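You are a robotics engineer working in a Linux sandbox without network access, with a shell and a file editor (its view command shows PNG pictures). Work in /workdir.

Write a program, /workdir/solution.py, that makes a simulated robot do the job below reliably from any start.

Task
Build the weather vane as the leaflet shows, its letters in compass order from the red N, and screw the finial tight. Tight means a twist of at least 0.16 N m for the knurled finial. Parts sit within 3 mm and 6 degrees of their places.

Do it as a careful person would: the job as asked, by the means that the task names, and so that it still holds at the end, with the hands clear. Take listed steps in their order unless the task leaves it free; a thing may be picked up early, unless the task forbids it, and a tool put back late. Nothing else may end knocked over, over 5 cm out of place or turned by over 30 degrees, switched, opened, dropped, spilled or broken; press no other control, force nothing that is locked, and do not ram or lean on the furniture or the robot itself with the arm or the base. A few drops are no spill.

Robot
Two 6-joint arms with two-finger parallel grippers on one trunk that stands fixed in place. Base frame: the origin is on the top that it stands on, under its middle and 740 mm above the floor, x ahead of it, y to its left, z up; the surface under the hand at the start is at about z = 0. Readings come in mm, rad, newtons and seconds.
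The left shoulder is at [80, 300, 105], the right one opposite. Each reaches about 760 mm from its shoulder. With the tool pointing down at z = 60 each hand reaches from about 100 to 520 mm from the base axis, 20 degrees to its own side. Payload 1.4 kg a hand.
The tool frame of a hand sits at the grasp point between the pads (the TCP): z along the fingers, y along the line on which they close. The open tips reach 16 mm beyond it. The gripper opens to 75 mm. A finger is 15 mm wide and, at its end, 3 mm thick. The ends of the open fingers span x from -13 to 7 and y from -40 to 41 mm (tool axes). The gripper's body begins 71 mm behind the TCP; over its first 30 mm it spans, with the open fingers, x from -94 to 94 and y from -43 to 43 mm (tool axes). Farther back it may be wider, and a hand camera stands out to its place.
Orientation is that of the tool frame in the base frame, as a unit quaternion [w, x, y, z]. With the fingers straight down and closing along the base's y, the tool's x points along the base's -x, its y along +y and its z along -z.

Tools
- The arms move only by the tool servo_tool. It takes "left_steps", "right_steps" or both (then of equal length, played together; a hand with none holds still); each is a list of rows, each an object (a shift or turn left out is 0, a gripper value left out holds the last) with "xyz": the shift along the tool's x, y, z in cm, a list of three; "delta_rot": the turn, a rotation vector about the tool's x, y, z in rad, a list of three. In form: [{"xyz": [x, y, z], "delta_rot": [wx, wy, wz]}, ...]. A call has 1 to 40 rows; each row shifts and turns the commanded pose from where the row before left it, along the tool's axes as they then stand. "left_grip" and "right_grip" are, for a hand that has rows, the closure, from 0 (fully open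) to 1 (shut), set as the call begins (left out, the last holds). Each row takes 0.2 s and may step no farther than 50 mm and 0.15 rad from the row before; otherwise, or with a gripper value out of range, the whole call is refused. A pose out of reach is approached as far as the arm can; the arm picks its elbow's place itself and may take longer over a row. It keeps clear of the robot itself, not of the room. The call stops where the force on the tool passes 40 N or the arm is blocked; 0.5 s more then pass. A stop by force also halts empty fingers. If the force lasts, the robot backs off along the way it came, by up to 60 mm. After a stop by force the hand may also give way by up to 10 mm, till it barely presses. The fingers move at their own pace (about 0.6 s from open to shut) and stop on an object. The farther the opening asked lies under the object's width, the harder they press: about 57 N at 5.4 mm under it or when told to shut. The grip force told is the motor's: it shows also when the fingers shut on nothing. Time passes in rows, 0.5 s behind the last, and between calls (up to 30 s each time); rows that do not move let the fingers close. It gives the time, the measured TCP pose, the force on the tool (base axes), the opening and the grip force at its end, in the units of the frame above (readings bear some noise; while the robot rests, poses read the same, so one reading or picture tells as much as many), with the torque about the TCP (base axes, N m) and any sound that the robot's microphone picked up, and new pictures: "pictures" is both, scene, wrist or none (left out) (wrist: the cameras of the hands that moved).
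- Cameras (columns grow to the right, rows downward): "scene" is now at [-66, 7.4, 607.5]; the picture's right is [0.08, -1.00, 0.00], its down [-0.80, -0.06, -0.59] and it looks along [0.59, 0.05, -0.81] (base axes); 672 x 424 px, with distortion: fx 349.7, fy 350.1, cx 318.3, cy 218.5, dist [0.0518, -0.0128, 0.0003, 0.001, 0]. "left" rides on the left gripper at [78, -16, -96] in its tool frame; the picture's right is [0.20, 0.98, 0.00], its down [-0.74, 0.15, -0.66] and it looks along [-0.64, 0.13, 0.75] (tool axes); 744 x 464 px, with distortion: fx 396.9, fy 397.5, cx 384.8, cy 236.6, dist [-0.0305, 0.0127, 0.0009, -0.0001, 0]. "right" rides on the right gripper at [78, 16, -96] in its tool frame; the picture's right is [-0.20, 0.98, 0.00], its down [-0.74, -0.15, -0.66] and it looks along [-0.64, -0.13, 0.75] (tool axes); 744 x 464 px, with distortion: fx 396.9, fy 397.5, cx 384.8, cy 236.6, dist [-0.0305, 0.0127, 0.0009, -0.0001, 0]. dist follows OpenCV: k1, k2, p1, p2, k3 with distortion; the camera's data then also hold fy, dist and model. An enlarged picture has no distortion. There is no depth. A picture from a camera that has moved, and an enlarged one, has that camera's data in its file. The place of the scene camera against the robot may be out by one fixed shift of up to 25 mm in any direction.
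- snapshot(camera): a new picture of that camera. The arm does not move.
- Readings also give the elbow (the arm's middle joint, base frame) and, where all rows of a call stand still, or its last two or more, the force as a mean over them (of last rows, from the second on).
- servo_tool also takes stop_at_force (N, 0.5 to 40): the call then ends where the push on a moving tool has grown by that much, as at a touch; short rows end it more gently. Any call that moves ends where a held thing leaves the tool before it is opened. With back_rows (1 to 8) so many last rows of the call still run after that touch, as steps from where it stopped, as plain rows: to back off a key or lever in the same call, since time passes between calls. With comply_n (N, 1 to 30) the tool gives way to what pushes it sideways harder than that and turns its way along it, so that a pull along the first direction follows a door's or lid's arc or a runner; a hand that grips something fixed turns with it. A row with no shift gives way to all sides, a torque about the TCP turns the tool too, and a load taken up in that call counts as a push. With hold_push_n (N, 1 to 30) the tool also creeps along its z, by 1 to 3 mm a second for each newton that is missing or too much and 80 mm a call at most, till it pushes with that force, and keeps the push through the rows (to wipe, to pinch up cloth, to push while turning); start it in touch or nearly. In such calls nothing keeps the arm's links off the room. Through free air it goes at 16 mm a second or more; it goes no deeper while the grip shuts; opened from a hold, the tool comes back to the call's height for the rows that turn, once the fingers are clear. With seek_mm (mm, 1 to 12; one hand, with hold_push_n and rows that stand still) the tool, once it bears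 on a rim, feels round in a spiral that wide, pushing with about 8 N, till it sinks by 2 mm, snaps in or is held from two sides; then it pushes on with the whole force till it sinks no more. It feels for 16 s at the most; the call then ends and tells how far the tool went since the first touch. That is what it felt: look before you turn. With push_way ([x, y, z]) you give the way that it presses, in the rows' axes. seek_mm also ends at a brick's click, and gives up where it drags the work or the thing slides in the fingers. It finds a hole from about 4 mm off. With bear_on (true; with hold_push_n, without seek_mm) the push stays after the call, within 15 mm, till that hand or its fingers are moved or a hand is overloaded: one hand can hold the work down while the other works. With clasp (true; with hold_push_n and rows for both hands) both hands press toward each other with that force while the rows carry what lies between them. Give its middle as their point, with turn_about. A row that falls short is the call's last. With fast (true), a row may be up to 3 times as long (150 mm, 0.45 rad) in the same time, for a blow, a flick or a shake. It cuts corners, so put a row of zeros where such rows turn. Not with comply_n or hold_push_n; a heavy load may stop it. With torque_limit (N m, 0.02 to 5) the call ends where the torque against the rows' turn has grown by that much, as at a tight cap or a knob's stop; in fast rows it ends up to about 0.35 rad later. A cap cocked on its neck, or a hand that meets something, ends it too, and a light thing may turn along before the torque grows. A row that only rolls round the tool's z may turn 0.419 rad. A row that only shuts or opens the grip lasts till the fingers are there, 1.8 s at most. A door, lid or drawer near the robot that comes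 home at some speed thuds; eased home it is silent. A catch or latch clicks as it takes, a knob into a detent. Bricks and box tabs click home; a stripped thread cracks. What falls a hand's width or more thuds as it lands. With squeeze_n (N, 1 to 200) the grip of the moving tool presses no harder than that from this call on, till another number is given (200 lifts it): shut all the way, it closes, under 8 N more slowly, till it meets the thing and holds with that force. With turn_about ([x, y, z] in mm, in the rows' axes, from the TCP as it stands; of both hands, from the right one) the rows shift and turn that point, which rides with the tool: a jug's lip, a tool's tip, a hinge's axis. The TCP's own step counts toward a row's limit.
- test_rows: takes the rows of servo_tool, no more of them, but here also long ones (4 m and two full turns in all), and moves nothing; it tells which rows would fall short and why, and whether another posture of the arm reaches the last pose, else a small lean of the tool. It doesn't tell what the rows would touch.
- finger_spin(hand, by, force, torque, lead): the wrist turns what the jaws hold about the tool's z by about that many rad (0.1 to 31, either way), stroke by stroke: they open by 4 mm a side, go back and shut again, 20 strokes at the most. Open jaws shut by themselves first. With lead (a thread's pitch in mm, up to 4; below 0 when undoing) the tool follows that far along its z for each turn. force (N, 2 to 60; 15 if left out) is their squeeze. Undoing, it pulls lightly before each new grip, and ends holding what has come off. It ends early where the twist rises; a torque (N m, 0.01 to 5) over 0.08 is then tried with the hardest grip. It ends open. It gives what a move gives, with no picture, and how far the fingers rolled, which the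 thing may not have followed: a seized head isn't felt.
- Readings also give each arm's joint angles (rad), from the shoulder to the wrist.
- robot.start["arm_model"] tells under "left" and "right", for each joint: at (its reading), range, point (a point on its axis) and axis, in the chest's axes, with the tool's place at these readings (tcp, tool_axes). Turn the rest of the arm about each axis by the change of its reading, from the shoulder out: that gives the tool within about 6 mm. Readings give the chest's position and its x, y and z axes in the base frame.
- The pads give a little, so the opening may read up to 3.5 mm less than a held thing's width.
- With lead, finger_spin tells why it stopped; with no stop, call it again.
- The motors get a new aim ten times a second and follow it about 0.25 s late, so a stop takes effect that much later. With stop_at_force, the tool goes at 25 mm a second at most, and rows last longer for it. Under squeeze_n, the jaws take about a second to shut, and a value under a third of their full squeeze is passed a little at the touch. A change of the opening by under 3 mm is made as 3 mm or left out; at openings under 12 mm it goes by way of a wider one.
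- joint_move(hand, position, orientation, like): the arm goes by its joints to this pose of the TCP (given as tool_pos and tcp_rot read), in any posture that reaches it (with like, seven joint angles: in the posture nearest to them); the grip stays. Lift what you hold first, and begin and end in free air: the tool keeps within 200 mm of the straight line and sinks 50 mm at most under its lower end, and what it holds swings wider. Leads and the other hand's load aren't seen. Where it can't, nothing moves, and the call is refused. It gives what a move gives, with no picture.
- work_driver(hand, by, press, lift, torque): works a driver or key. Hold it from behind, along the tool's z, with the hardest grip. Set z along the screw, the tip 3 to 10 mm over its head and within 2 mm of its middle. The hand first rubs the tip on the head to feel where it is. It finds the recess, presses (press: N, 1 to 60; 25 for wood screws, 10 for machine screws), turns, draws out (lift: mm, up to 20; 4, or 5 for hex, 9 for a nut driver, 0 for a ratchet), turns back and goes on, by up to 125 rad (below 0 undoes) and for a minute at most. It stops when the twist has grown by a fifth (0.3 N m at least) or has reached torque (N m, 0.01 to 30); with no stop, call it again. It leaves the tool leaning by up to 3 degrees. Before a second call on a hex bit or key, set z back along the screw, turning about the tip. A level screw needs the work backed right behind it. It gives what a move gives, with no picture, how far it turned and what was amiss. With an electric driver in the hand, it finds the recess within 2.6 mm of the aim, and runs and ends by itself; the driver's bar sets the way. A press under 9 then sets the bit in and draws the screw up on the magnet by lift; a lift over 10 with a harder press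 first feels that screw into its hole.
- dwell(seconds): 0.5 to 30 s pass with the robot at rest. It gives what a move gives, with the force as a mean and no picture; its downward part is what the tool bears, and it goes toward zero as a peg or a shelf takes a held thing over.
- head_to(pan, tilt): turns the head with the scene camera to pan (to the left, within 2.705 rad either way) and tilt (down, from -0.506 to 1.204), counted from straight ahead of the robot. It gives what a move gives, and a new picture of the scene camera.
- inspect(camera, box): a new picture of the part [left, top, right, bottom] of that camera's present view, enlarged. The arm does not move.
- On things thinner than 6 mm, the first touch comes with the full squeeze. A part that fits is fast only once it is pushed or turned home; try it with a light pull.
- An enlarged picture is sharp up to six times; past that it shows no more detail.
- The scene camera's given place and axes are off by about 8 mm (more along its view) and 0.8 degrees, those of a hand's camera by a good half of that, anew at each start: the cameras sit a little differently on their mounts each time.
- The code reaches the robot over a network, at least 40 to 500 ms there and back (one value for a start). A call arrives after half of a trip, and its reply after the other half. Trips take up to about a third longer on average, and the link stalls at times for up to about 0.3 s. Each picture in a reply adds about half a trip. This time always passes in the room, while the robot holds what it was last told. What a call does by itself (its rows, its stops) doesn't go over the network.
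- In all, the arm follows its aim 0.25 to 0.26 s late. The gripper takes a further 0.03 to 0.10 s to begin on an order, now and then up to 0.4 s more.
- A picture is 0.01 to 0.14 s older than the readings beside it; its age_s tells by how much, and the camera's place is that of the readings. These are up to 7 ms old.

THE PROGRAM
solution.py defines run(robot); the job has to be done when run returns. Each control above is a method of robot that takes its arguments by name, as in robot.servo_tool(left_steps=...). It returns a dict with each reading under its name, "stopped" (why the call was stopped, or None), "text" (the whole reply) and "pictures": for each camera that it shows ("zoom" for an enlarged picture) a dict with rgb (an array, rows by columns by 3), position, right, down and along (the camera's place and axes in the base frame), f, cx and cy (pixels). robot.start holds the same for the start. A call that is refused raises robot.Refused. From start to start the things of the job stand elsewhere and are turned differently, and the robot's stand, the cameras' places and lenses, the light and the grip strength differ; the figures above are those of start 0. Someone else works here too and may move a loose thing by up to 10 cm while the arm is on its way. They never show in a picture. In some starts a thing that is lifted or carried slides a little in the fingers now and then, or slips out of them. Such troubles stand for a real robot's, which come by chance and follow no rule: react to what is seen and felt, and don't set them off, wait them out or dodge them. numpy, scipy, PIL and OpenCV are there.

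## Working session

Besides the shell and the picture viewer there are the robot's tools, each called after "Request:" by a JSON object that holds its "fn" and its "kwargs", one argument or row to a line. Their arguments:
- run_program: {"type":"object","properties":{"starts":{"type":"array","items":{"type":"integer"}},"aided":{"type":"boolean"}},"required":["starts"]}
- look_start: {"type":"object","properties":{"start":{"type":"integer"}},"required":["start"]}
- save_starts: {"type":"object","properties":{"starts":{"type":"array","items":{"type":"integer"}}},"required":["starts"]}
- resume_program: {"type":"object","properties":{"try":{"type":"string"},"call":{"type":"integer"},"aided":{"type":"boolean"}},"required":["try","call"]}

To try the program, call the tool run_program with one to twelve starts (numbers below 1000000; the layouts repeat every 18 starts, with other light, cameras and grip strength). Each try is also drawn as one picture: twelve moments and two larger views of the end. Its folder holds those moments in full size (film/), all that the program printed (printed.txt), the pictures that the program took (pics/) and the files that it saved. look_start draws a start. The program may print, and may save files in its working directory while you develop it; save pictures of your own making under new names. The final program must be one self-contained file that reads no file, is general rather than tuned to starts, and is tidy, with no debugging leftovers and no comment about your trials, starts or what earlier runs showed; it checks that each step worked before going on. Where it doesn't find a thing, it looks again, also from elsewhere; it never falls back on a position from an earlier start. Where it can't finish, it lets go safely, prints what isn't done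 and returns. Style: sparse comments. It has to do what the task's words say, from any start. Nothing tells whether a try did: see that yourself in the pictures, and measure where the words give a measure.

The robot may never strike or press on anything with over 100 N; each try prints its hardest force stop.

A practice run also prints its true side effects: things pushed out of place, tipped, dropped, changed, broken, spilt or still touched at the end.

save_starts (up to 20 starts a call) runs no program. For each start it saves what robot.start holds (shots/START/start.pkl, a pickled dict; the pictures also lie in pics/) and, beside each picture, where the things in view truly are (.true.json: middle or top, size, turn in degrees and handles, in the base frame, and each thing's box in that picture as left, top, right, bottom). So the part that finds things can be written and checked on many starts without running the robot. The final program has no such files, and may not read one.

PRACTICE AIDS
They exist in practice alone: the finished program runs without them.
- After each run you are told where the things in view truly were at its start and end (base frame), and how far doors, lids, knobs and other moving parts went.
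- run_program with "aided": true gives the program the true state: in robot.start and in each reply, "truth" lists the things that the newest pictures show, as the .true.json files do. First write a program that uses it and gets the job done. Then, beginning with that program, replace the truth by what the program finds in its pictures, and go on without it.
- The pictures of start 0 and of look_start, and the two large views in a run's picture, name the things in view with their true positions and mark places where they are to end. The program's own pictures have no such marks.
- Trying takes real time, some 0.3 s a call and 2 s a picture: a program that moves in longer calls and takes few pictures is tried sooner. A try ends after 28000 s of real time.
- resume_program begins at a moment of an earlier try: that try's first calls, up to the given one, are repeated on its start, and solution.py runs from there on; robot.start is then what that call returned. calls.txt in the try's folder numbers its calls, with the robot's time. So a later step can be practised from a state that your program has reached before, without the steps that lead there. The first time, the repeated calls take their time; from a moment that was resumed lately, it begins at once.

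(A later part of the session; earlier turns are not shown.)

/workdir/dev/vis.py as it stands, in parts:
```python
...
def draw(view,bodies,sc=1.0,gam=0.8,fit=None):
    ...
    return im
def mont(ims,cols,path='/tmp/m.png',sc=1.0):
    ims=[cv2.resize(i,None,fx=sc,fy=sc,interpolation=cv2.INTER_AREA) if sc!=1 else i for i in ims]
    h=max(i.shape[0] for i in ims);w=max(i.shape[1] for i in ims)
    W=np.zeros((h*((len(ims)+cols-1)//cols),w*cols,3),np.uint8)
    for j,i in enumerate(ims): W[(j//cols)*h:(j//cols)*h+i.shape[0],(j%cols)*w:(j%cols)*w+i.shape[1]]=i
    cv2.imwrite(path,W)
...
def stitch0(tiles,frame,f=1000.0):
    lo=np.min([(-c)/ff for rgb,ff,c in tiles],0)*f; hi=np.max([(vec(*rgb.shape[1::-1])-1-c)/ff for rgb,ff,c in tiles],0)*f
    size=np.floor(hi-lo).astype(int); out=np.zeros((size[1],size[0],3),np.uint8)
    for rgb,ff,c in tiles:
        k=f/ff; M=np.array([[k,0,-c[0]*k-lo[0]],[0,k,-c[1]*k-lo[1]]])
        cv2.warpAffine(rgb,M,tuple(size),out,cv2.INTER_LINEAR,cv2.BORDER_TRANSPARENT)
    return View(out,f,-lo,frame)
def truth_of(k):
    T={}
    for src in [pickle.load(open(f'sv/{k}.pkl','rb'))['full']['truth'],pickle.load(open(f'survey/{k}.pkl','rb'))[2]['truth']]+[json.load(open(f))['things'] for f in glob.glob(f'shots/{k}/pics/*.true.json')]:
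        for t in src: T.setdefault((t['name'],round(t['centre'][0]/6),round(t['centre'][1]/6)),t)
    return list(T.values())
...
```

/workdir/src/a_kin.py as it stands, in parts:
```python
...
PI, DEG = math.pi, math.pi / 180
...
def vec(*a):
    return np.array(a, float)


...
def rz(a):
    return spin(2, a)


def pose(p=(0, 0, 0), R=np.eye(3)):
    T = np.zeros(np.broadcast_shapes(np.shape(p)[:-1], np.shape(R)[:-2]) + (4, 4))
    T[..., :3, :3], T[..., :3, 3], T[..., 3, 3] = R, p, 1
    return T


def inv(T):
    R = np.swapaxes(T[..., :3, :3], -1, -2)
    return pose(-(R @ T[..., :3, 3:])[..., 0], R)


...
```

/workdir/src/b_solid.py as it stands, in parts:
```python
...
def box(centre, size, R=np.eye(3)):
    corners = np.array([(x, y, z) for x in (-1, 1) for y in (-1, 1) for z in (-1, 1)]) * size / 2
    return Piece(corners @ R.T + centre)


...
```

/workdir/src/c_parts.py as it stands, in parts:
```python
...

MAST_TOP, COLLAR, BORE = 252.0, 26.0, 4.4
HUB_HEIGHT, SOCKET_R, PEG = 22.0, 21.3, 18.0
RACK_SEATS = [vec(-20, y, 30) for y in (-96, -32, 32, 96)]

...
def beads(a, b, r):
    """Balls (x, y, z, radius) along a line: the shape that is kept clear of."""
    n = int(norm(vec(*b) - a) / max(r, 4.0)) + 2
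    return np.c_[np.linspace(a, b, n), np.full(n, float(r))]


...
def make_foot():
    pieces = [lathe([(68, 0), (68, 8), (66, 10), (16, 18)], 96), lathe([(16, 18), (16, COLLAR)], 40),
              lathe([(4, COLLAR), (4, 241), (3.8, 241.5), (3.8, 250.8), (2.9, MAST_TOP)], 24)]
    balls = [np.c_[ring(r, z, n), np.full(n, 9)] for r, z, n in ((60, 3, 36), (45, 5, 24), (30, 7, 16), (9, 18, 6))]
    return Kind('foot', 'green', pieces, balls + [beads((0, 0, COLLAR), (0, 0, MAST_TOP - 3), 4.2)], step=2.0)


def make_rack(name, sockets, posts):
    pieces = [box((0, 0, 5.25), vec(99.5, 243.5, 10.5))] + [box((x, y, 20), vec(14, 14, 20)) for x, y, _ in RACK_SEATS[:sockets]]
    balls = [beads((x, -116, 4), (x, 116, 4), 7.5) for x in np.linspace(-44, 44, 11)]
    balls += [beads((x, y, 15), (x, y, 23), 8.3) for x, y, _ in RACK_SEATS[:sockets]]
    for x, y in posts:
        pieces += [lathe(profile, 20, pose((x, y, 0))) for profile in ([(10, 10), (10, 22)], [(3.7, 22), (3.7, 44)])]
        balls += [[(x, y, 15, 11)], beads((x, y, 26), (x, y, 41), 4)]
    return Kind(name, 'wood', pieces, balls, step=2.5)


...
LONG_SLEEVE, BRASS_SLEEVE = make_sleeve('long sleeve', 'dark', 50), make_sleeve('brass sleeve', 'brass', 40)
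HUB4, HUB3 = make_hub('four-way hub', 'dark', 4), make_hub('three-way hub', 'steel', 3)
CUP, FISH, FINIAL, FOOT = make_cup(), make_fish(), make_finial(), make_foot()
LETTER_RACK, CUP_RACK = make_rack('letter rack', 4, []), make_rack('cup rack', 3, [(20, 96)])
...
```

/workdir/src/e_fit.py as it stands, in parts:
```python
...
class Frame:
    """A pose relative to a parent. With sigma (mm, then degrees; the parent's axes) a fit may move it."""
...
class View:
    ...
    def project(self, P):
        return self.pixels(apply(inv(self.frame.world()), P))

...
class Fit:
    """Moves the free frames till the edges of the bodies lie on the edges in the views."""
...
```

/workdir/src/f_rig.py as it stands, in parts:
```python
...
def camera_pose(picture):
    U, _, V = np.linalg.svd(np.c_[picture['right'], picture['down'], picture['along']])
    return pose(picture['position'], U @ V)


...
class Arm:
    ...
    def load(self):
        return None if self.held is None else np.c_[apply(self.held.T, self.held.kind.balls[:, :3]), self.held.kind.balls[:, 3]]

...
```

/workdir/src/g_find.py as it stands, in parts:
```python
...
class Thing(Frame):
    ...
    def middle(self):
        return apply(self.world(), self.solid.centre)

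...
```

```bash
cd /workdir/runs/015_start4 && cut -c1-260 log.txt
```

```text
1s c1 i0 move left [-5.71 -13.1 11.2 -5.11 -14.7 -0.83] [5.71 -6.94 10.8 -17.9 -0.29 13.8] [0 -1 1 -1 -1 1] [-1.84 1.06 -0.16]
2s c3 i0 move left [-0.07 10.6 3.36 18 10.8 -5.07] [-8.93 9.36 18.6 5 4.21 -7.93] [-1 1 1 1 1 -1] [-5.07 -0.56 -2.52]
5s c7 i0 mount left 0.98 [84.7 -18 -98.9]
7s c8 i0 move left [9.29 0.56 -3.13 -5.43 -14.1 17.2] [-0.29 12 -18.9 17.9 -0.95 -4.25] [1 1 -1 1 -1 1] [-6.51 0.42 1.26]
8s c9 i0 move right [3.21 -19.4 13.2 -5.86 10.5 -1.46] [-3.21 -0.64 8.77 -17.1 4.46 -11.5] [0 -1 1 -1 1 -1] [-2.73 -1.08 0.64]
9s c11 i0 move right [1.96 8.65 18.2 7.16 -4.8 4.96] [7.04 11.4 3.8 15.8 -10.2 8.04] [1 1 1 1 -1 1] [-5.57 -0.24 -5.82]
11s c15 i0 mount right 0.98 [77.7 19.3 -90.8]
13s c16 i0 move right [-0.15 -4.54 9.81 -9.29 11.6 -18] [-8.85 18.5 -31.8 27.3 3.39 4.98] [-1 1 -1 1 1 -1] [-2.81 0.08 -0.64]
41s c30 i1 CHECKPOINT 30
41s c30 i1 ((foot 0) (leaflet 0.87) (cup rack 0.82) (letter rack 0.76) (north letter 0.76) (west letter 0.67) (south letter 0.53) (long sleeve 0.95) (long sleeve 0.87) (four-way hub 0.77) (fish pointer 0.81) (brass sleeve 0.92) (finial 0.78) (wind cup 0.73) (w
42s c30 i1 PLAN long sleeve right 7.37 18 0
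42s c30 i1 post left 10 2.41 159.1 [-0.29 0.27 0.93 1.21 0.66 0.6]
50s c31 i1 move left [-1.79 2.02 -15 -1.96 -1.41 6.2] [-7.16 10.1 -4.8 -21 8.86 6.8] [-1 1 -1 -1 1 1] [1.39 -0.8 4.27]
51s c32 i1 locate left 0.9 242.3 1 1 (4.11 0.02)
53s c33 i2 move right [9 -5.05 -2.15 -11.8 14.1 13.9] [-1.38 -14.9 13.7 -11.2 -25.7 -16.4] [1 -1 1 -1 -1 -1] [2.28 0.29 1.43]
55s c35 i2 locate right 0.44 3068.1 11 4 (2.18 0.02)
57s c37 i3 measure ((long s (0.95/158 0.93/155))) ([-0.27 -0.93 0.19 0.22] [0.03 -0.27 -0.23 3.05])
59s c38 i4 move right [-5.64 10.2 1.26 -2.21 -7.3 2.07] [8.76 6.91 11.3 -14.9 14.2 7.46] [1 1 1 -1 1 1] [-0.45 -0.41 -1.78]
61s c40 i4 measure ((long s (0.91/135 0.92/152))) ([0.27 -0.26 -0.04 0.49] [-0.01 -0.18 -0.08 2.01])
61s c40 i5 pick miss [1.84 0.65 0.41]
62s c41 i5 move right [3.42 4.16 -3.29 -3.33 -1.01 0.31] [5.34 2.76 14.6 -11.6 15.2 7.15] [1 1 1 -1 1 1] [0.95 0.93 0.42]
62s c42 i5 move right [-4.75 -2.85 1.92 7.23 -4.4 -9.61] [10.1 5.61 12.7 -18.8 19.6 16.8] [1 1 1 -1 1 1] [-1.08 -0.83 -0.14]
62s c42 i5 grasp off [0.74 0.7 -0.94] 0.17
64s c43 i5 width 16.3
65s c44 i5 move right [0.53 -11.8 -2.09 2.3 4.3 4.73] [4.81 -5.68 -26.8 22.2 10.9 2.42] [1 -1 -1 1 1 1] [0.43 -0.32 2.82]
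67s c46 i5 measure ((long s (0.91/87 0.86/103))) ([-0.49 -0.18 -1.19 0.29] [-2.54 -0.65 0.02 0.92])
70s c47 i6 move right [-3.34 -5.92 -19.3 15.8 -0.68 -7.21] [-5.56 8.68 -9.55 8.71 15.9 14.4] [-1 1 -1 1 1 1] [-2.64 -2.16 7.28]
71s c48 i6 locate right 0 0 0 0 (0 0)
74s c51 i7 measure ((long s (0.99/85 0.93/105 0.93/118)) (foot (0.95/61 0.00/0 0.88/46))) ([-2.98 1.72 -0.68 1.26] [0.15 0.17 -0.27 1.57] [-1.46 0.45 -0.51 0.43] [-1.02 -0.22 -0.67 0.64])
74s c51 i8 off [2.68 0.11 32.1] [0.69 -0.8 2.04] [0.3 0.24 0.22]
76s c52 i8 move right [-1.34 1.19 5.77 5.48 6.16 4.16] [6.67 -18.7 8.84 -17 9.36 6.6] [1 -1 1 -1 1 1] [-0.4 -1.47 -3.87]
79s c55 i8 measure ((long s (0.31/82 0.89/105 0.85/117)) (foot (0.97/111 0.45/57 0.95/92))) ([1.19 -1.63 0.2 2] [-0.08 -0.1 0.21 0.4] [-0.03 -0.4 -0.02 0.08] [-0.46 0.75 0.37 0.32])
79s c55 i9 off [1.49 0.67 -0.11] [-1.81 0.5 -0.2] [0.16 0.17 0.76]
81s c56 i9 move right [-0.01 5.39 -5.7 7.04 3.34 0.14] [6.68 -24.1 14.5 -24.1 6.02 6.46] [1 -1 1 -1 1 1] [0.5 -0.41 -1.49]
84s c59 i9 measure ((long s (0.93/78 0.94/105 0.95/118)) (foot (0.96/109 0.71/60 0.96/97))) ([0.41 -0.46 0.04 1.34] [0.21 0.01 -0.45 0.89] [-0.09 -0.1 -0.04 0.03] [-0.2 0.75 0.27 0.14])
84s c59 i10 off [1.2 2.1 1.99] [0.72 -1.12 -0.19] [0.15 0.15 0.17]
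85s c60 i10 move right [-0.03 10.2 -16.3 11.9 -2.86 -0.61] [6.71 -34.3 30.9 -36 8.88 7.06] [1 -1 1 -1 1 1] [0.77 0.53 -0.05]
88s c63 i10 measure ((long s (0.93/79 0.92/105 0.93/117)) (foot (0.97/108 0.60/61 0.98/95))) ([0.07 -0.14 0.11 0.44] [-0.02 0.08 0.1 0.54] [0.04 -0.11 -0.1 0.03] [-0.18 0.54 0.19 0.07])
88s c63 i11 off [-0.61 0.42 3.59] [-0.01 -0.28 -0.57] [0.15 0.14 0.14]
91s c64 i11 move right [-0.27 -5.53 12.8 -9.44 -4.16 -3.2] [6.98 -28.7 16.7 -26.6 13 10.3] [1 -1 1 -1 1 1] [-0.53 0.28 -0.78]
93s c67 i11 measure ((long s (0.98/81 0.92/105 0.92/118)) (foot (0.95/109 0.79/61 0.89/98))) ([0.97 -0.15 -0.42 0.33] [-0.02 0.01 -0.01 0.69] [0.61 -0.06 0.16 0.15] [0.18 0.29 -0.05 0.2])
94s c67 i12 off [0.01 -0.95 2.18] [0.02 0.33 0.69] [0.15 0.14 0.26]
95s c68 i12 move right [0.91 -1.61 -0.58 1.94 8.67 4.56] [6.08 -27.1 17.3 -28.5 4.37 5.71] [1 -1 1 -1 1 1] [-0.12 -0.72 0.24]
98s c71 i12 measure ((long s (0.88/79 0.90/105 0.93/117)) (foot (0.98/107 0.84/61 0.98/91))) ([-0.93 0.58 0.1 0.11] [0.01 0.01 0.02 0.65] [-0.41 -0.1 -0.27 0.18] [-0.22 -0.03 0.27 0.19])
98s c71 i13 off [0.5 0.47 4.06] [-0.08 -0.34 -1.07] [0.14 0.14 0.14]
100s c72 i13 move right [-3.2 -6.18 12.6 -11.4 0.31 0.82] [-4.02 -21 4.74 -17.1 -19 -10.3] [-1 -1 1 -1 -1 -1] [0.33 -1.49 -0.35]
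102s c75 i13 measure ((long s (0.94/78 0.88/105 0.92/118)) (foot (0.96/107 0.62/58 0.93/88))) ([-0.03 1.91 -0.25 0.18] [-0.06 0.02 0.03 0.57] [0.4 0.01 0 0.07] [0.22 -0.24 -0.03 0.09])
102s c75 i14 off [-0.45 -0.63 -7.54] [0.03 0.34 0.39] [0.14 0.15 0.74]
105s c76 i14 move right [-4.95 -4.34 2.57 -7.73 -16 -7.03] [-2.28 -22.8 14.7 -20.8 20.4 -2.43] [-1 -1 1 -1 1 -1] [-0.07 -0.25 2.88]
108s c79 i14 measure ((long s (0.97/78 0.91/105 0.90/119)) (foot (0.97/116 0.96/56 0.99/94))) ([0.48 -0.5 0.03 0.35] [-0.06 -0.02 0.14 0.6] [0.52 0.26 0 0.1] [-0.02 0.07 0.08 0.14])
108s c79 i15 off [-0.03 0.45 -49] [0.29 0.67 -0.12] [0.14 0.14 0.76]
110s c80 i15 move right [-1.52 -13.4 0.62 -4.28 -2.35 0.86] [-5.71 -13.8 16.7 -24.2 6.72 -10.3] [-1 -1 1 -1 1 -1] [-0.7 -0.46 6.55]
113s c83 i15 measure ((long s (0.99/76 0.87/105 0.93/117)) (foot (1.00/147 0.97/102 0.99/64))) ([0.68 -0.02 -0.08 0.27] [-0.02 0.04 0.07 0.39] [0.21 -0.07 -0 0.03] [0.06 -0.28 -0.03 0.03])
113s c83 i16 off [-0.05 0.43 -90.4] [0.24 0.74 0.42] [0.1 0.11 0.76]
115s c84 i16 move right [2.79 -12.6 0.26 -5.92 -6.42 0.23] [3.29 18.4 17 -22.6 10.8 5.48] [1 1 1 -1 1 1] [-0.79 2.16 6.83]
118s c87 i16 measure ((long s (0.99/74 0.90/105 0.77/40)) (foot (0.85/368 0.99/104 0.98/79))) ([0.78 -2.84 -0.24 0.26] [0.06 0.24 -0.15 0.64] [0.28 -0.05 0.03 0.04] [-0.17 -0.01 0.15 0.08])
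118s c87 i17 off [0.16 0.49 -135.3] [0.33 0.5 -0.21] [0.18 0.12 0.5]
120s c88 i17 move right [0.53 -10.6 6.03 -7.3 2.36 0.49] [5.55 16.3 11.3 -21.2 2.01 -9.95] [1 1 1 -1 1 -1] [-0.28 -0.13 3.45]
123s c91 i17 measure ((long s (0.96/71 0.88/105 0.00/0)) (foot (0.82/415 1.00/103 0.97/142))) ([0.78 -0.44 -0.47 0.46] [-0.13 -0.07 0.33 0.48] [0.3 -0.15 -0.03 0.18] [0.13 0.27 0.03 0.12])
123s c91 i18 off [-0.13 0.55 -184] [0.4 0.42 0.21] [0.21 0.13 0.35]
125s c92 i18 move right [-0.36 -11.3 6 -7.32 -3.68 -2.57] [6.44 17 11.3 -21.2 8.05 8.28] [1 1 1 -1 1 1] [-0.36 0.22 4.14]
128s c95 i18 measure ((long s (0.68/69 0.91/105 0.00/0)) (foot (0.91/468 0.73/252 1.00/142))) ([1.01 -0.85 0.34 1.45] [0.52 0.14 -0.89 1.27] [0.77 -0.13 -0.27 0.47] [0.76 0.4 -0.01 0.63])
128s c95 i19 off [0.47 0.41 -221] [0.94 0.46 -0.67] [0.26 0.18 0.14]
129s c97 i19 move right [-3.27 -2.76 -1.99 1.46 -6.85 0.59] [-3.96 -24.4 19.3 15.5 -11.8 -10] [-1 -1 1 1 -1 -1] [0.17 -0.44 2.05]
132s c100 i19 measure ((long s (0.82/141 0.88/136 0.00/0)) (foot (0.89/500 0.56/84 1.00/142))) ([0.37 3.19 -2.58 2.35] [0.3 -0.11 -0.01 3.77] [0.07 0.01 -0.11 0.04])
132s c100 i20 seated [-0.13 0.29 -0.01] [-0.38 -0.54 -3.71]
132s c100 i20 CHECKPOINT 100
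132s c100 i20 PLAN four-way hub right 9.02 14.6 13.7
132s c100 i20 post left 0 1.28 153.6 [-0.28 0.25 0.93 1.19 0.67 0.61]
134s c101 i20 move right [-1.15 -7.61 15.2 0.21 -21.7 -13.1] [7.23 13.3 2.1 16.8 26 18.9] [1 1 1 1 1 1] [-4.68 0.23 -4.32]
136s c103 i20 locate right 0.53 1631.3 7 4 (2.5 0.01)
138s c105 i21 measure ((four-w (0.60/52 0.80/334))) ([-0.13 0.03 -0.03 0.08] [0.28 -0.28 -0.11 0.71])
138s c106 i22 move right [0.27 -7.38 1.18 -8.87 -7.11 2.48] [-7.49 16.9 8.62 -19.6 -11.6 -11.9] [-1 1 1 -1 -1 -1] [1.3 2.24 2.53]
140s c108 i22 measure ((four-w (0.00/0 0.95/302))) ([-0.57 0.4 0.25 0.2] [0.57 -0.4 -0.02 0.83])
140s c108 i23 pick miss [-2.2 3.66 -1.81]
141s c109 i23 move right [-1.24 0.92 -1.4 -0.73 -3.24 -3.09] [-6.25 16 10 -18.9 -8.32 -8.84] [-1 1 1 -1 -1 -1] [0.43 0.28 0.22]
142s c110 i23 move right [-6.13 1.55 2.07 -3.49 -8.03 -7.29] [-0.12 14.4 7.94 -15.4 -0.29 -1.55] [-1 1 1 -1 -1 -1] [0.08 -0.91 -0.92]
142s c110 i23 grasp off [0.61 -0.9 0.7] 0.3
143s c111 i23 width 14.4
144s c112 i23 move right [-3.36 -12.4 -0.16 13.5 -7.45 -1.24] [-2.9 -14.7 -21.2 3.37 -0.87 -7.61] [-1 -1 -1 1 -1 -1] [-1.81 -0.76 1.51]
146s c114 i23 measure ((four-w (1.00/11 0.98/140))) ([-1.72 -0.57 -1.15 0.21] [-0.41 0.12 1.22 0.86])
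149s c115 i24 move right [-2.51 16.8 -23.5 20.2 -0.74 1.31] [-3.74 -0.87 2.11 -3.36 12.6 11] [-1 1 -1 1 1 1] [0.88 -0.8 -2]
151s c116 i24 locate right 0 0 0 0 (0 0)
154s c119 i25 measure ((four-w (0.80/294 0.82/156 0.78/350)) (foot (0.97/75 0.91/69 0.83/65))) ([2.19 0.86 -0.63 1.38] [0.73 -0.31 -1 0.99] [-1.91 0.54 -0.51 0.51] [-0.24 -1.53 -0.96 0.87])
154s c119 i26 off [-3.78 5.22 22.4] [-1.65 -1.26 -1.66] [0.21 0.15 0.19]
156s c120 i26 move right [3.52 -1.57 -1.07 12.9 10.3 3.99] [3.13 -25.6 11.1 -31.8 1.92 7.64] [1 -1 1 -1 1 1] [-2.55 -0.56 -1]
159s c123 i26 measure ((four-w (0.80/293 0.86/198 0.84/334)) (foot (0.97/99 0.95/92 0.89/86))) ([1.37 -2.12 -1.29 0.35] [-0 -0.06 -0.01 0.17] [-0.31 -0.19 -0.03 0.09] [0.42 -0.33 -0.13 0.23])
159s c123 i27 off [2.85 1.67 0.75] [-0.23 -0.94 -0.62] [0.15 0.13 0.62]
161s c124 i27 move right [-2.99 7.38 -11.8 13 -5.67 1.91] [6.12 -32.9 22.9 -44.8 7.59 5.72] [1 -1 1 -1 1 1] [-0.22 -0.43 -0.56]
164s c127 i27 measure ((four-w (0.83/295 0.87/201 0.87/325)) (foot (0.97/103 0.95/87 0.86/85))) ([1.13 -0.32 0.41 0.3] [0.01 -0.03 0.02 0.11] [0.12 -0.21 -0.04 0.14] [0.58 -0.04 -0.13 0.1])
164s c127 i28 off [0.34 0.44 3.24] [-0.14 -0.1 0.21] [0.16 0.12 0.59]
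166s c128 i28 move right [0.49 -5.23 7.49 -9.88 3.57 -3.39] [5.63 -27.7 15.4 -35 4.02 9.11] [1 -1 1 -1 1 1] [0.58 -0.36 0.78]
168s c131 i28 measure ((four-w (0.79/291 0.87/198 0.80/345)) (foot (0.95/100 0.95/87 0.98/82))) ([0.4 -0.11 -1.21 0.29] [0.01 -0.01 -0.02 0.13] [0.13 0.05 -0 0.14] [0.39 -0.32 -0.53 0.08])
168s c131 i29 off [-0.12 0.4 -7.31] [0.41 0.26 0.06] [0.13 0.12 0.62]
171s c132 i29 move right [-0.9 -4.28 1.33 -6.3 4.08 -1.07] [-4.1 -28.7 21.5 -38.5 -12.4 6.8] [-1 -1 1 -1 -1 1] [0.95 -0.91 2.14]
174s c135 i29 measure ((four-w (0.82/264 0.81/151 0.81/357)) (foot (0.94/138 0.93/118 0.96/142))) ([-1.02 1.15 -0.41 0.35] [-0.09 -0.01 -0.03 0.17] [-0.3 0.18 -0.41 0.02] [-0.05 0.21 0.36 0.12])
174s c135 i30 off [-0.35 0.18 -49.7] [0.25 0.21 0.02] [0.08 0.09 0.18]
176s c136 i30 move right [-2.5 -4.09 5.84 -9.31 -2.54 -2.51] [-2.5 -28.9 17 -35.5 -5.78 8.23] [-1 -1 1 -1 -1 1] [0.65 -0.69 0.87]
179s c139 i30 measure ((four-w (0.81/264 0.86/182 0.90/369)) (foot (0.95/178 0.96/123 0.96/110))) ([1.49 -0.44 -1.93 0.21] [-0.07 0.01 0.12 0.12] [2.64 -0.45 0.45 0.16] [1.12 -0.23 -0.67 0.16])
179s c139 i31 off [0.16 0.64 -98.2] [0.21 0.54 0.13] [0.11 0.08 0.5]
181s c140 i31 move right [-1.64 -7.89 15.1 -18.7 -1 -0.71] [-3.36 16.4 7.77 -26.2 8.59 6.44] [-1 1 1 -1 1 1] [0.06 -0.62 0.23]
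184s c143 i31 measure ((four-w (0.81/247 0.83/148 0.98/23)) (foot (0.83/265 0.96/97 1.00/142))) ([-0.19 -0.24 0.54 0.16] [-0.02 0 0.12 0.29] [-0.06 0.05 -0.13 0.03] [0.39 0.33 0.25 0.15])
184s c143 i32 off [0.29 0.65 -140.9] [0.16 0.27 -0.03] [0.17 0.1 0.47]
186s c144 i32 move right [-0.88 -4.48 6.6 -10.3 2.2 0.14] [-4.12 13 16.3 -34.6 5.39 5.58] [-1 1 1 -1 1 1] [0.54 -0.64 0.81]
189s c147 i32 measure ((four-w (0.81/254 0.82/150 0.00/0)) (foot (0.82/255 0.63/83 1.00/142))) ([-0.42 0 0.21 0.24] [-0.01 0.01 0 0.11] [0.07 -0.05 0.09 0.06] [-0.04 0.41 0.31 0.12])
189s c147 i33 off [0.08 0.81 -161.2] [0.1 0.42 -0.23] [0.22 0.12 0.39]
190s c149 i33 move right [1.07 -14.9 3.09 0.01 3.47 0.45] [-6.07 -18.1 19.8 9.38 -11.8 -9.29] [-1 -1 1 1 -1 -1] [-1.09 -0.32 4.8]
193s c152 i33 measure ((four-w (0.79/443 0.91/354 0.00/0)) (foot (0.87/380 0.99/20 0.99/142))) ([-0.01 -0.02 -0.82 0.39] [0.09 -0.16 0.93 0.56] [0.15 -0.03 -0.19 0.01])
193s c152 i34 seated [-0 0.18 0.93] [-0.17 -0.52 -0.11]
193s c152 i34 CHECKPOINT 152
```

View /workdir/runs/015_start4/film.png

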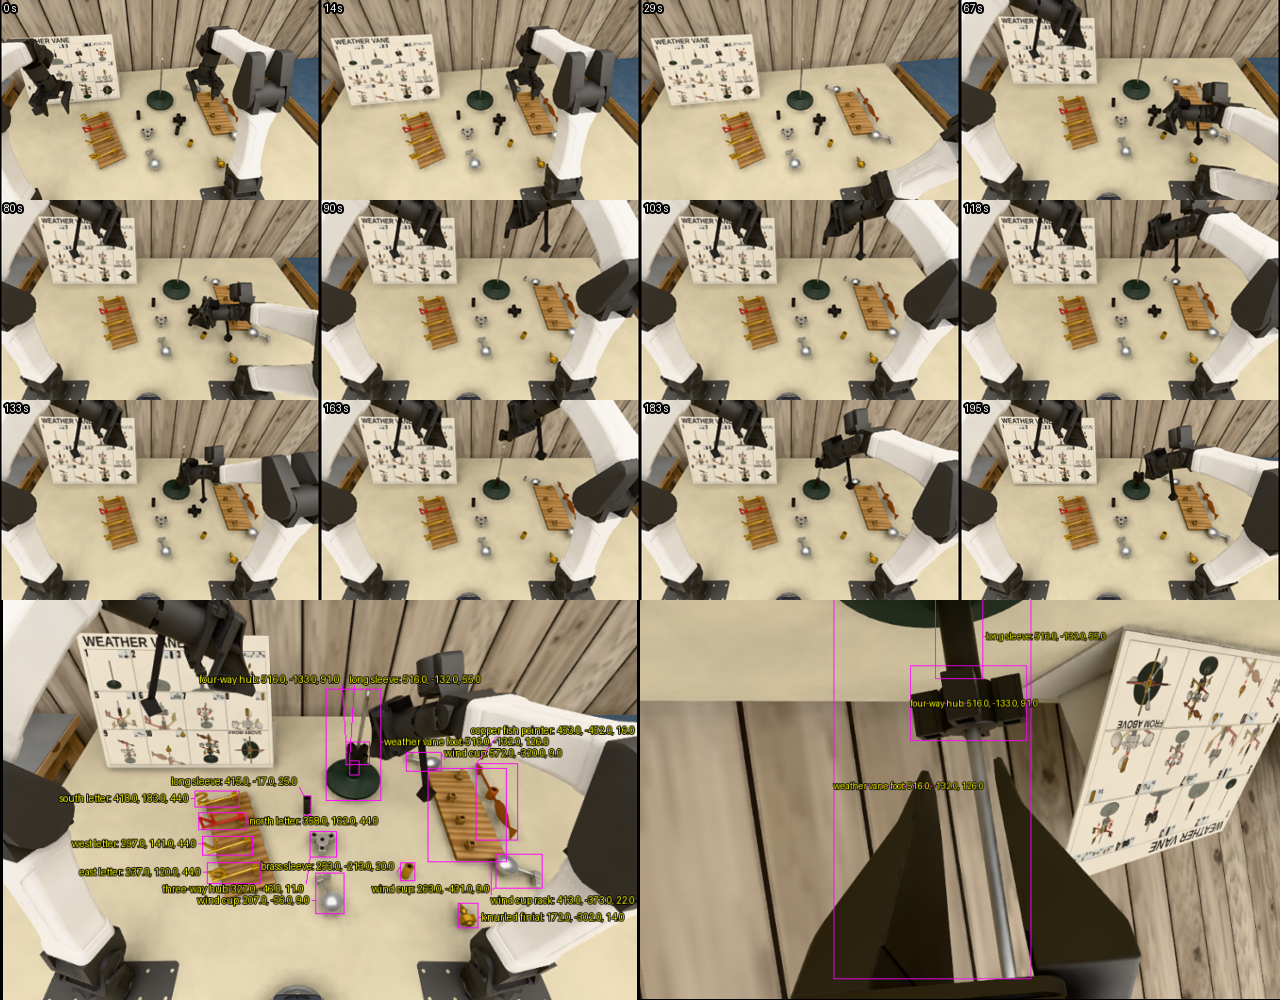

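```bash
cd /workdir/runs/015_start4 && cat > /workdir/dev/sh.py <<'E'
import sys,cv2,glob,numpy as np
d=sys.argv[1]; ims=[]
for n in sys.argv[2:]:
    im=cv2.imread(glob.glob(f'/workdir/runs/{d}*/i{int(n):03d}_*.jpg')[0]); cv2.putText(im,n,(4,16),0,0.6,(0,0,255),2); ims.append(im)
W=max(i.shape[1] for i in ims)
out=np.vstack([np.pad(i,((0,0),(0,W-i.shape[1]),(0,0))) for i in ims])
if W>1600: out=cv2.resize(out,None,fx=1600/W,fy=1600/W,interpolation=cv2.INTER_AREA)
cv2.imwrite('/tmp/m.png',out)
E
python3 /workdir/dev/sh.py 015 10 19 27 33
```

```text
(no output)
```

View /tmp/m.png

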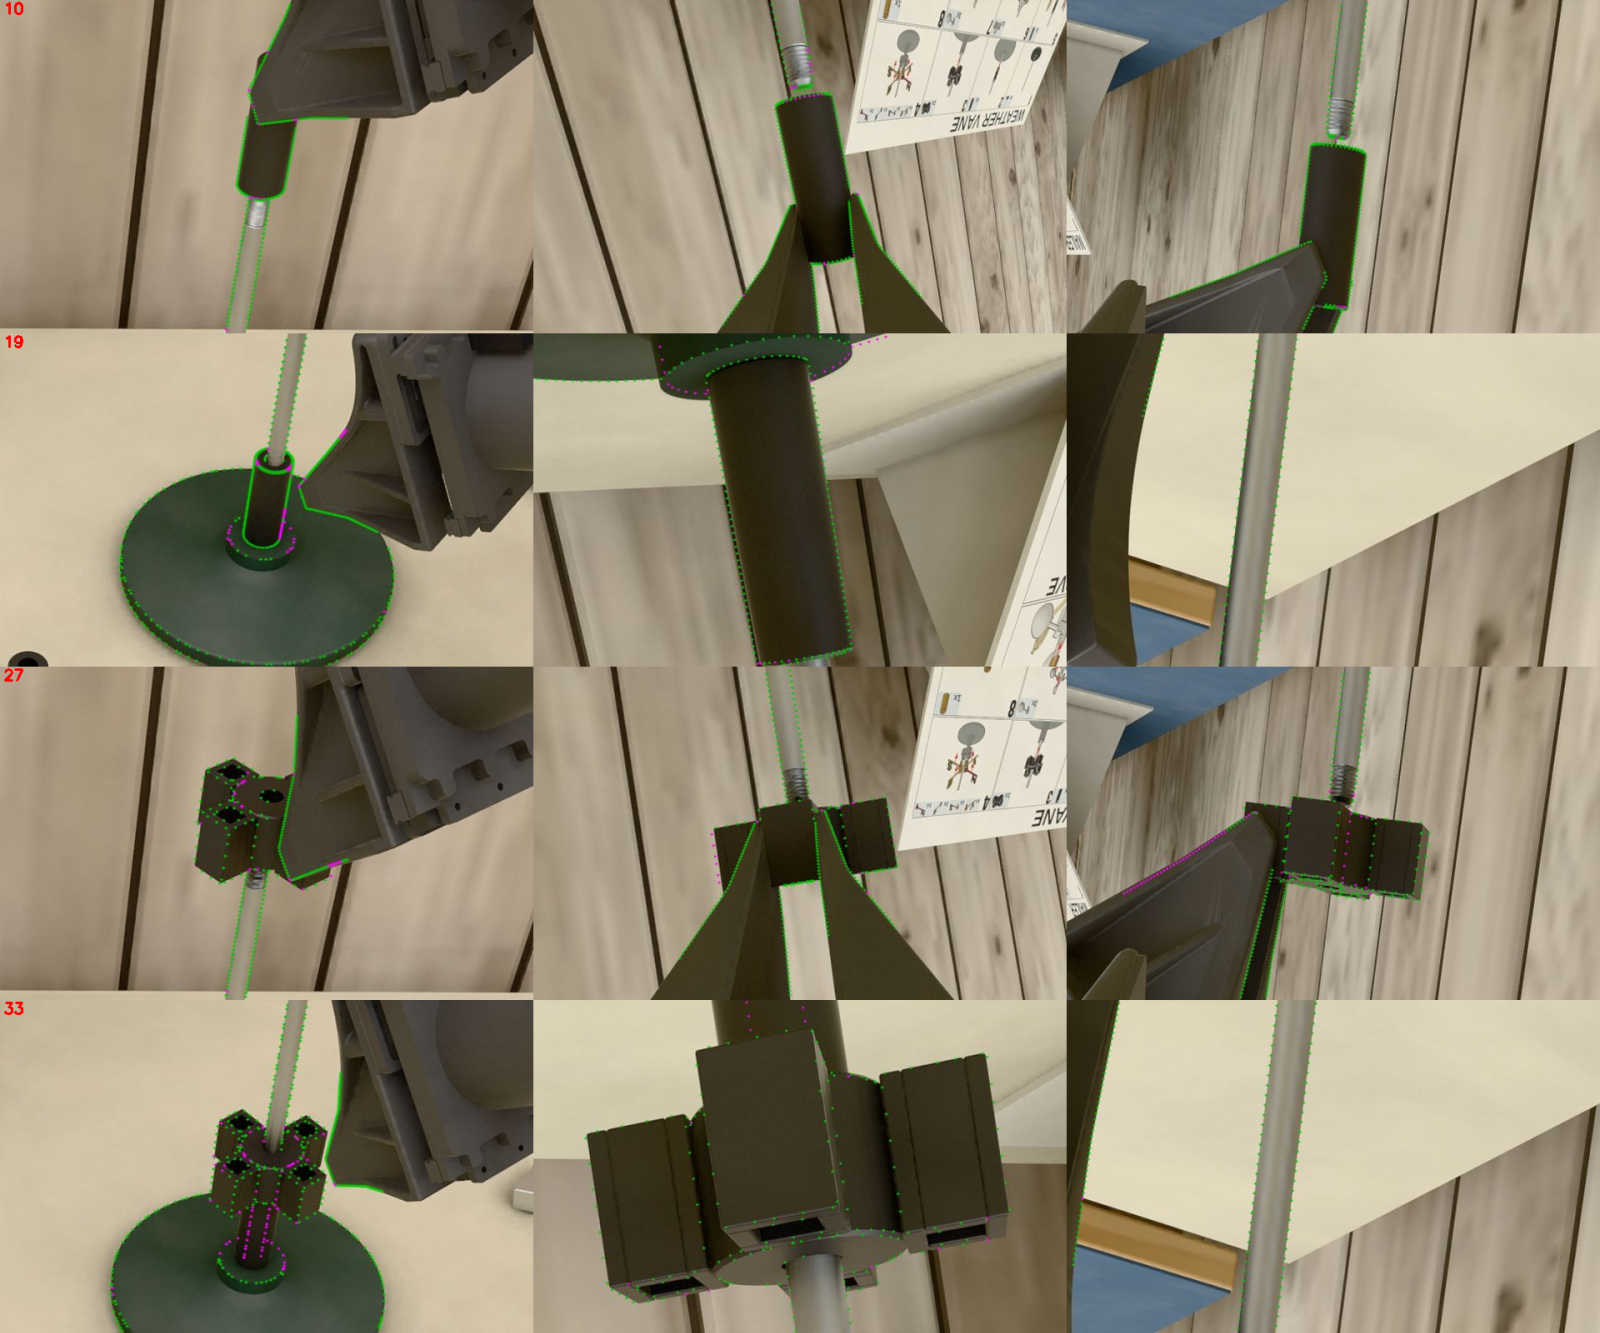

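```bash
cd /workdir && sed -i 's/MAST_TOP, COLLAR, BORE = 252.0, 26.0, 4.4/MAST_TOP, COLLAR, BORE = 252.0, 30.0, 4.4/; s/(66, 10), (16, 18)\], 96), lathe(\[(16, 18)/(66, 10), (16, 21)], 96), lathe([(16, 21)/; s/(9, 18, 6)/(9, 22, 6)/; s/(30, 7, 16)/(30, 9, 16)/' src/c_parts.py && python3 dev/sh.py 015 0
```

```text
(no output)
```

View /tmp/m.png

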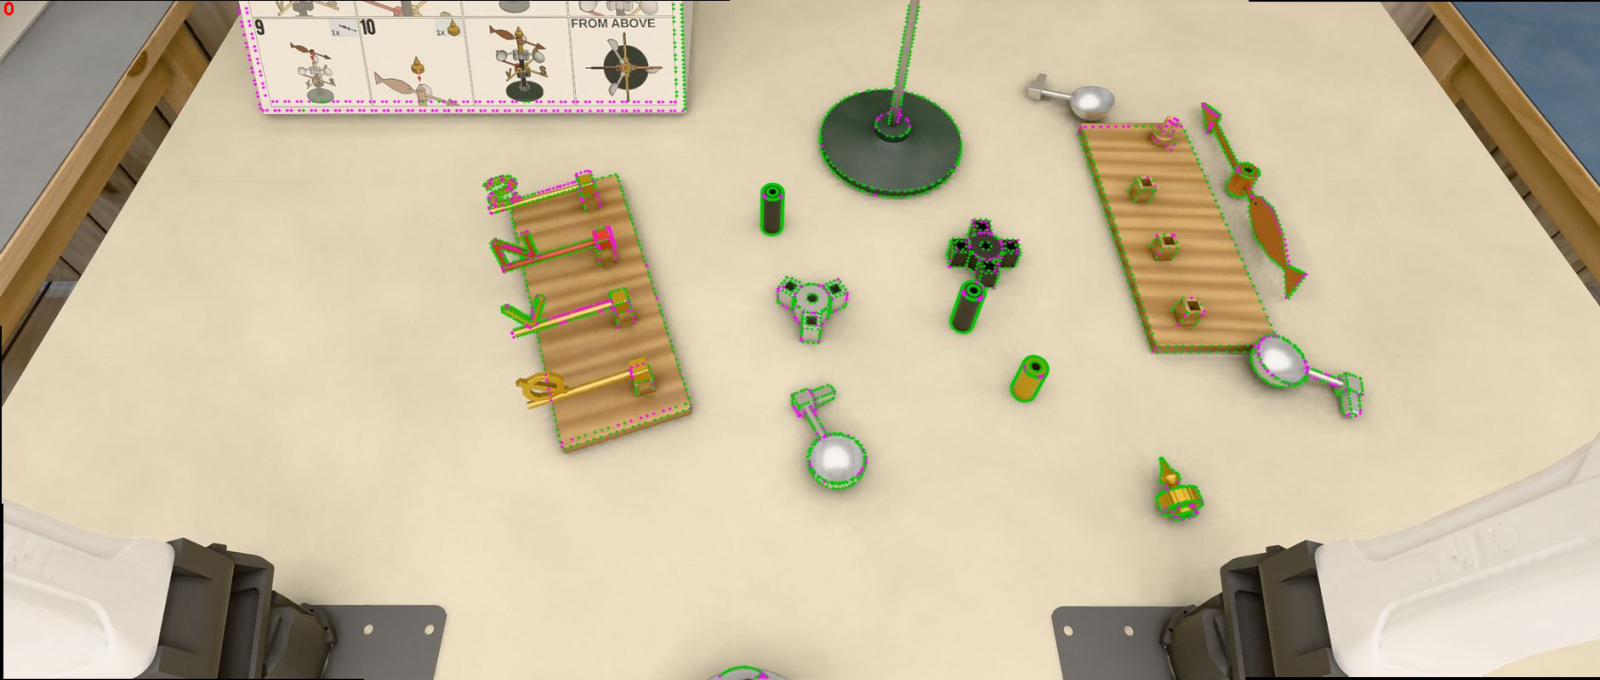

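```bash
cd /workdir && cat > /tmp/t.py <<'E'
exec(open('/workdir/dev/vis.py').read())
seen=set()
for k in range(18):
    tr=truth_of(k)
    for t in tr:
        if t['name'] not in seen: seen.add(t['name']); print({a:b for a,b in t.items() if a not in('box',)})
    R=[t for t in tr if t['name']=='letter rack']
    if R and k<8:
        r=R[0]; key=[a for a in r if 'turn' in a or 'yaw' in a][0]
        print(k,r[key],[(t['name'][0],(rz(-r[key]*DEG)@(np.array(t['centre'])-r['centre'])).round(1).tolist(),t[key]-r[key]) for t in tr if 'letter' in t['name'] and t is not r])
E
python3 /tmp/t.py
```

```text
{'name': 'weather vane foot', 'centre': [394.0, 93.0, 126.0], 'size': [136.0, 136.0, 252.0], 'yaw': 110.0, 'tilt': 0, 'foot_top_z': [0.0, 252.0]}
{'name': 'long sleeve', 'centre': [373.0, 213.0, 25.0], 'size': [18.0, 18.0, 50.0], 'yaw': 117.0, 'tilt': 0, 'foot_top_z': [0.0, 50.0]}
{'name': 'four-way hub', 'centre': [595.0, 72.0, 11.0], 'size': [57.0, 57.0, 22.0], 'yaw': 19.0, 'tilt': 0, 'foot_top_z': [0.0, 22.0]}
{'name': 'north letter', 'centre': [393.0, 380.0, 44.0], 'size': [91.0, 13.0, 63.0], 'yaw': 67.0, 'tilt': 2, 'foot_top_z': [11.0, 77.0]}
{'name': 'east letter', 'centre': [275.0, 430.0, 44.0], 'size': [91.0, 13.0, 63.0], 'yaw': 67.0, 'tilt': 2, 'foot_top_z': [11.0, 78.0]}
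{'name': 'south letter', 'centre': [452.0, 356.0, 44.0], 'size': [91.0, 13.0, 63.0], 'yaw': 67.0, 'tilt': 2, 'foot_top_z': [11.0, 77.0]}
{'name': 'west letter', 'centre': [334.0, 405.0, 44.0], 'size': [91.0, 13.0, 62.0], 'yaw': 67.0, 'tilt': 2, 'foot_top_z': [11.0, 77.0]}
{'name': 'three-way hub', 'centre': [186.0, 92.0, 11.0], 'size': [49.0, 56.0, 22.0], 'yaw': -77.0, 'tilt': 0, 'foot_top_z': [0.0, 22.0]}
{'name': 'wind cup', 'centre': [329.0, -304.0, 9.0], 'size': [84.0, 24.0, 46.0], 'yaw': -79.0, 'tilt': 90, 'foot_top_z': [-11.0, 28.0]}
{'name': 'brass sleeve', 'centre': [518.0, 103.0, 20.0], 'size': [18.0, 18.0, 40.0], 'yaw': -14.0, 'tilt': 0, 'foot_top_z': [0.0, 40.0]}
{'name': 'copper fish pointer', 'centre': [524.0, -289.0, 16.0], 'size': [230.0, 20.0, 36.0], 'yaw': 171.0, 'tilt': 3, 'foot_top_z': [-8.0, 39.0]}
{'name': 'knurled finial', 'centre': [109.0, -124.0, 14.0], 'size': [28.0, 28.0, 42.0], 'yaw': 162.0, 'tilt': 90, 'foot_top_z': [0.0, 28.0]}
{'name': 'letter rack', 'centre': [356.0, 375.0, 16.0], 'size': [100.0, 250.0, 32.0], 'yaw': 67.0, 'tilt': 0, 'foot_top_z': [0.0, 32.0]}
0 67.0 [('n', [19.1, -32.1, 28.0], 0.0), ('e', [19.0, 96.1, 28.0], 0.0), ('s', [20.0, -95.8, 28.0], 0.0), ('w', [19.0, 32.0, 28.0], 0.0)]
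{'name': 'wind cup rack', 'centre': [418.0, -266.0, 22.0], 'size': [100.0, 250.0, 44.0], 'yaw': -91.0, 'tilt': 0, 'foot_top_z': [0.0, 44.0]}
1 58.0 [('n', [20.1, -32.2, 28.0], 0.0), ('e', [20.0, 96.2, 28.0], 0.0), ('s', [19.9, -96.0, 28.0], 0.0), ('w', [19.8, 32.4, 28.0], 0.0)]
2 89.0 [('n', [19.6, -32.7, 28.0], 0.0), ('e', [19.3, 95.4, 28.0], 0.0), ('s', [19.7, -96.7, 28.0], 0.0), ('w', [19.5, 31.3, 28.0], 0.0)]
3 84.0 [('n', [20.5, -32.0, 28.0], 0.0), ('e', [19.0, 96.5, 28.0], 0.0), ('s', [20.1, -95.4, 28.0], 0.0), ('w', [19.7, 32.2, 28.0], 0.0)]
5 90.0 [('n', [20.0, -32.0, 28.0], 0.0), ('e', [20.0, 96.0, 28.0], 0.0), ('s', [19.0, -96.0, 28.0], 0.0), ('w', [20.0, 32.0, 28.0], 0.0)]
7 95.0 [('n', [19.3, -31.8, 28.0], 0.0), ('e', [20.4, 95.6, 28.0], 0.0), ('s', [19.7, -96.1, 28.0], 0.0), ('w', [19.8, 31.4, 28.0], 0.0)]
```

```bash
cd /workdir && python3 - <<'E'
def sub(path,a,b,n=1):
    s=open(path).read(); assert a in s,(path,a); open(path,'w').write(s.replace(a,b,n))
sub('src/c_parts.py','vec(-20, y, 30)','vec(-20, y, 32)')
sub('src/c_parts.py','[box((0, 0, 5.25), vec(99.5, 243.5, 10.5))] + [box((x, y, 20), vec(14, 14, 20))','[box((0, 0, 6), vec(100, 250, 12))] + [box((x, y, 22), vec(14.6, 14.6, 20))')
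sub('src/c_parts.py','beads((x, -116, 4), (x, 116, 4), 7.5)','beads((x, -119, 5.5), (x, 119, 5.5), 7.5)')
sub('src/c_parts.py','beads((x, y, 15), (x, y, 23), 8.3)','beads((x, y, 17), (x, y, 25), 8.3)')
sub('src/c_parts.py','([(10, 10), (10, 22)]','([(10, 12), (10, 22)]')
E
cat > /tmp/t.py <<'E'
exec(open('/workdir/dev/vis.py').read())
cams=pickle.load(open('dev/cams.pkl','rb')); print(type(cams[4]))
ims=[]
for k in (4,5,7):
    d=pickle.load(open(f'sv/{k}.pkl','rb')); p=d['full']['pictures']['scene']
    head=Frame(camera_pose(p)); cam=Frame(pose(),head); v=stitch0(d['tiles'],cam)
    tr=truth_of(k); B=[]
    for t in tr:
        for kind in (FOOT,LONG_SLEEVE,BRASS_SLEEVE,HUB4,LETTER_RACK,CUP_RACK):
            if kind.name in t['name'] and t['tilt']==0: B.append(Thing(kind,pose((*t['centre'][:2],0),rz(t['yaw']*DEG))))
    cam.T=inv(head.T)@cams[k]
    Fit([v],B,reaches=(5,3,2,1.5,1),loose={cam:(10,10,10,1,1,1),**{b:(0.4,0.4,0.01,0.01,0.01,0.4) for b in B}})
    im=draw(v,B,2.0)
    for b in B:
        if b.kind.colour=='wood':
            u=(v.project(b.middle())*2).astype(int); ims.append(im[max(0,u[1]-300):u[1]+330,max(0,u[0]-260):u[0]+260])
mont(ims,3)
E
python3 /tmp/t.py
```

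```text
<class 'numpy.ndarray'>
```

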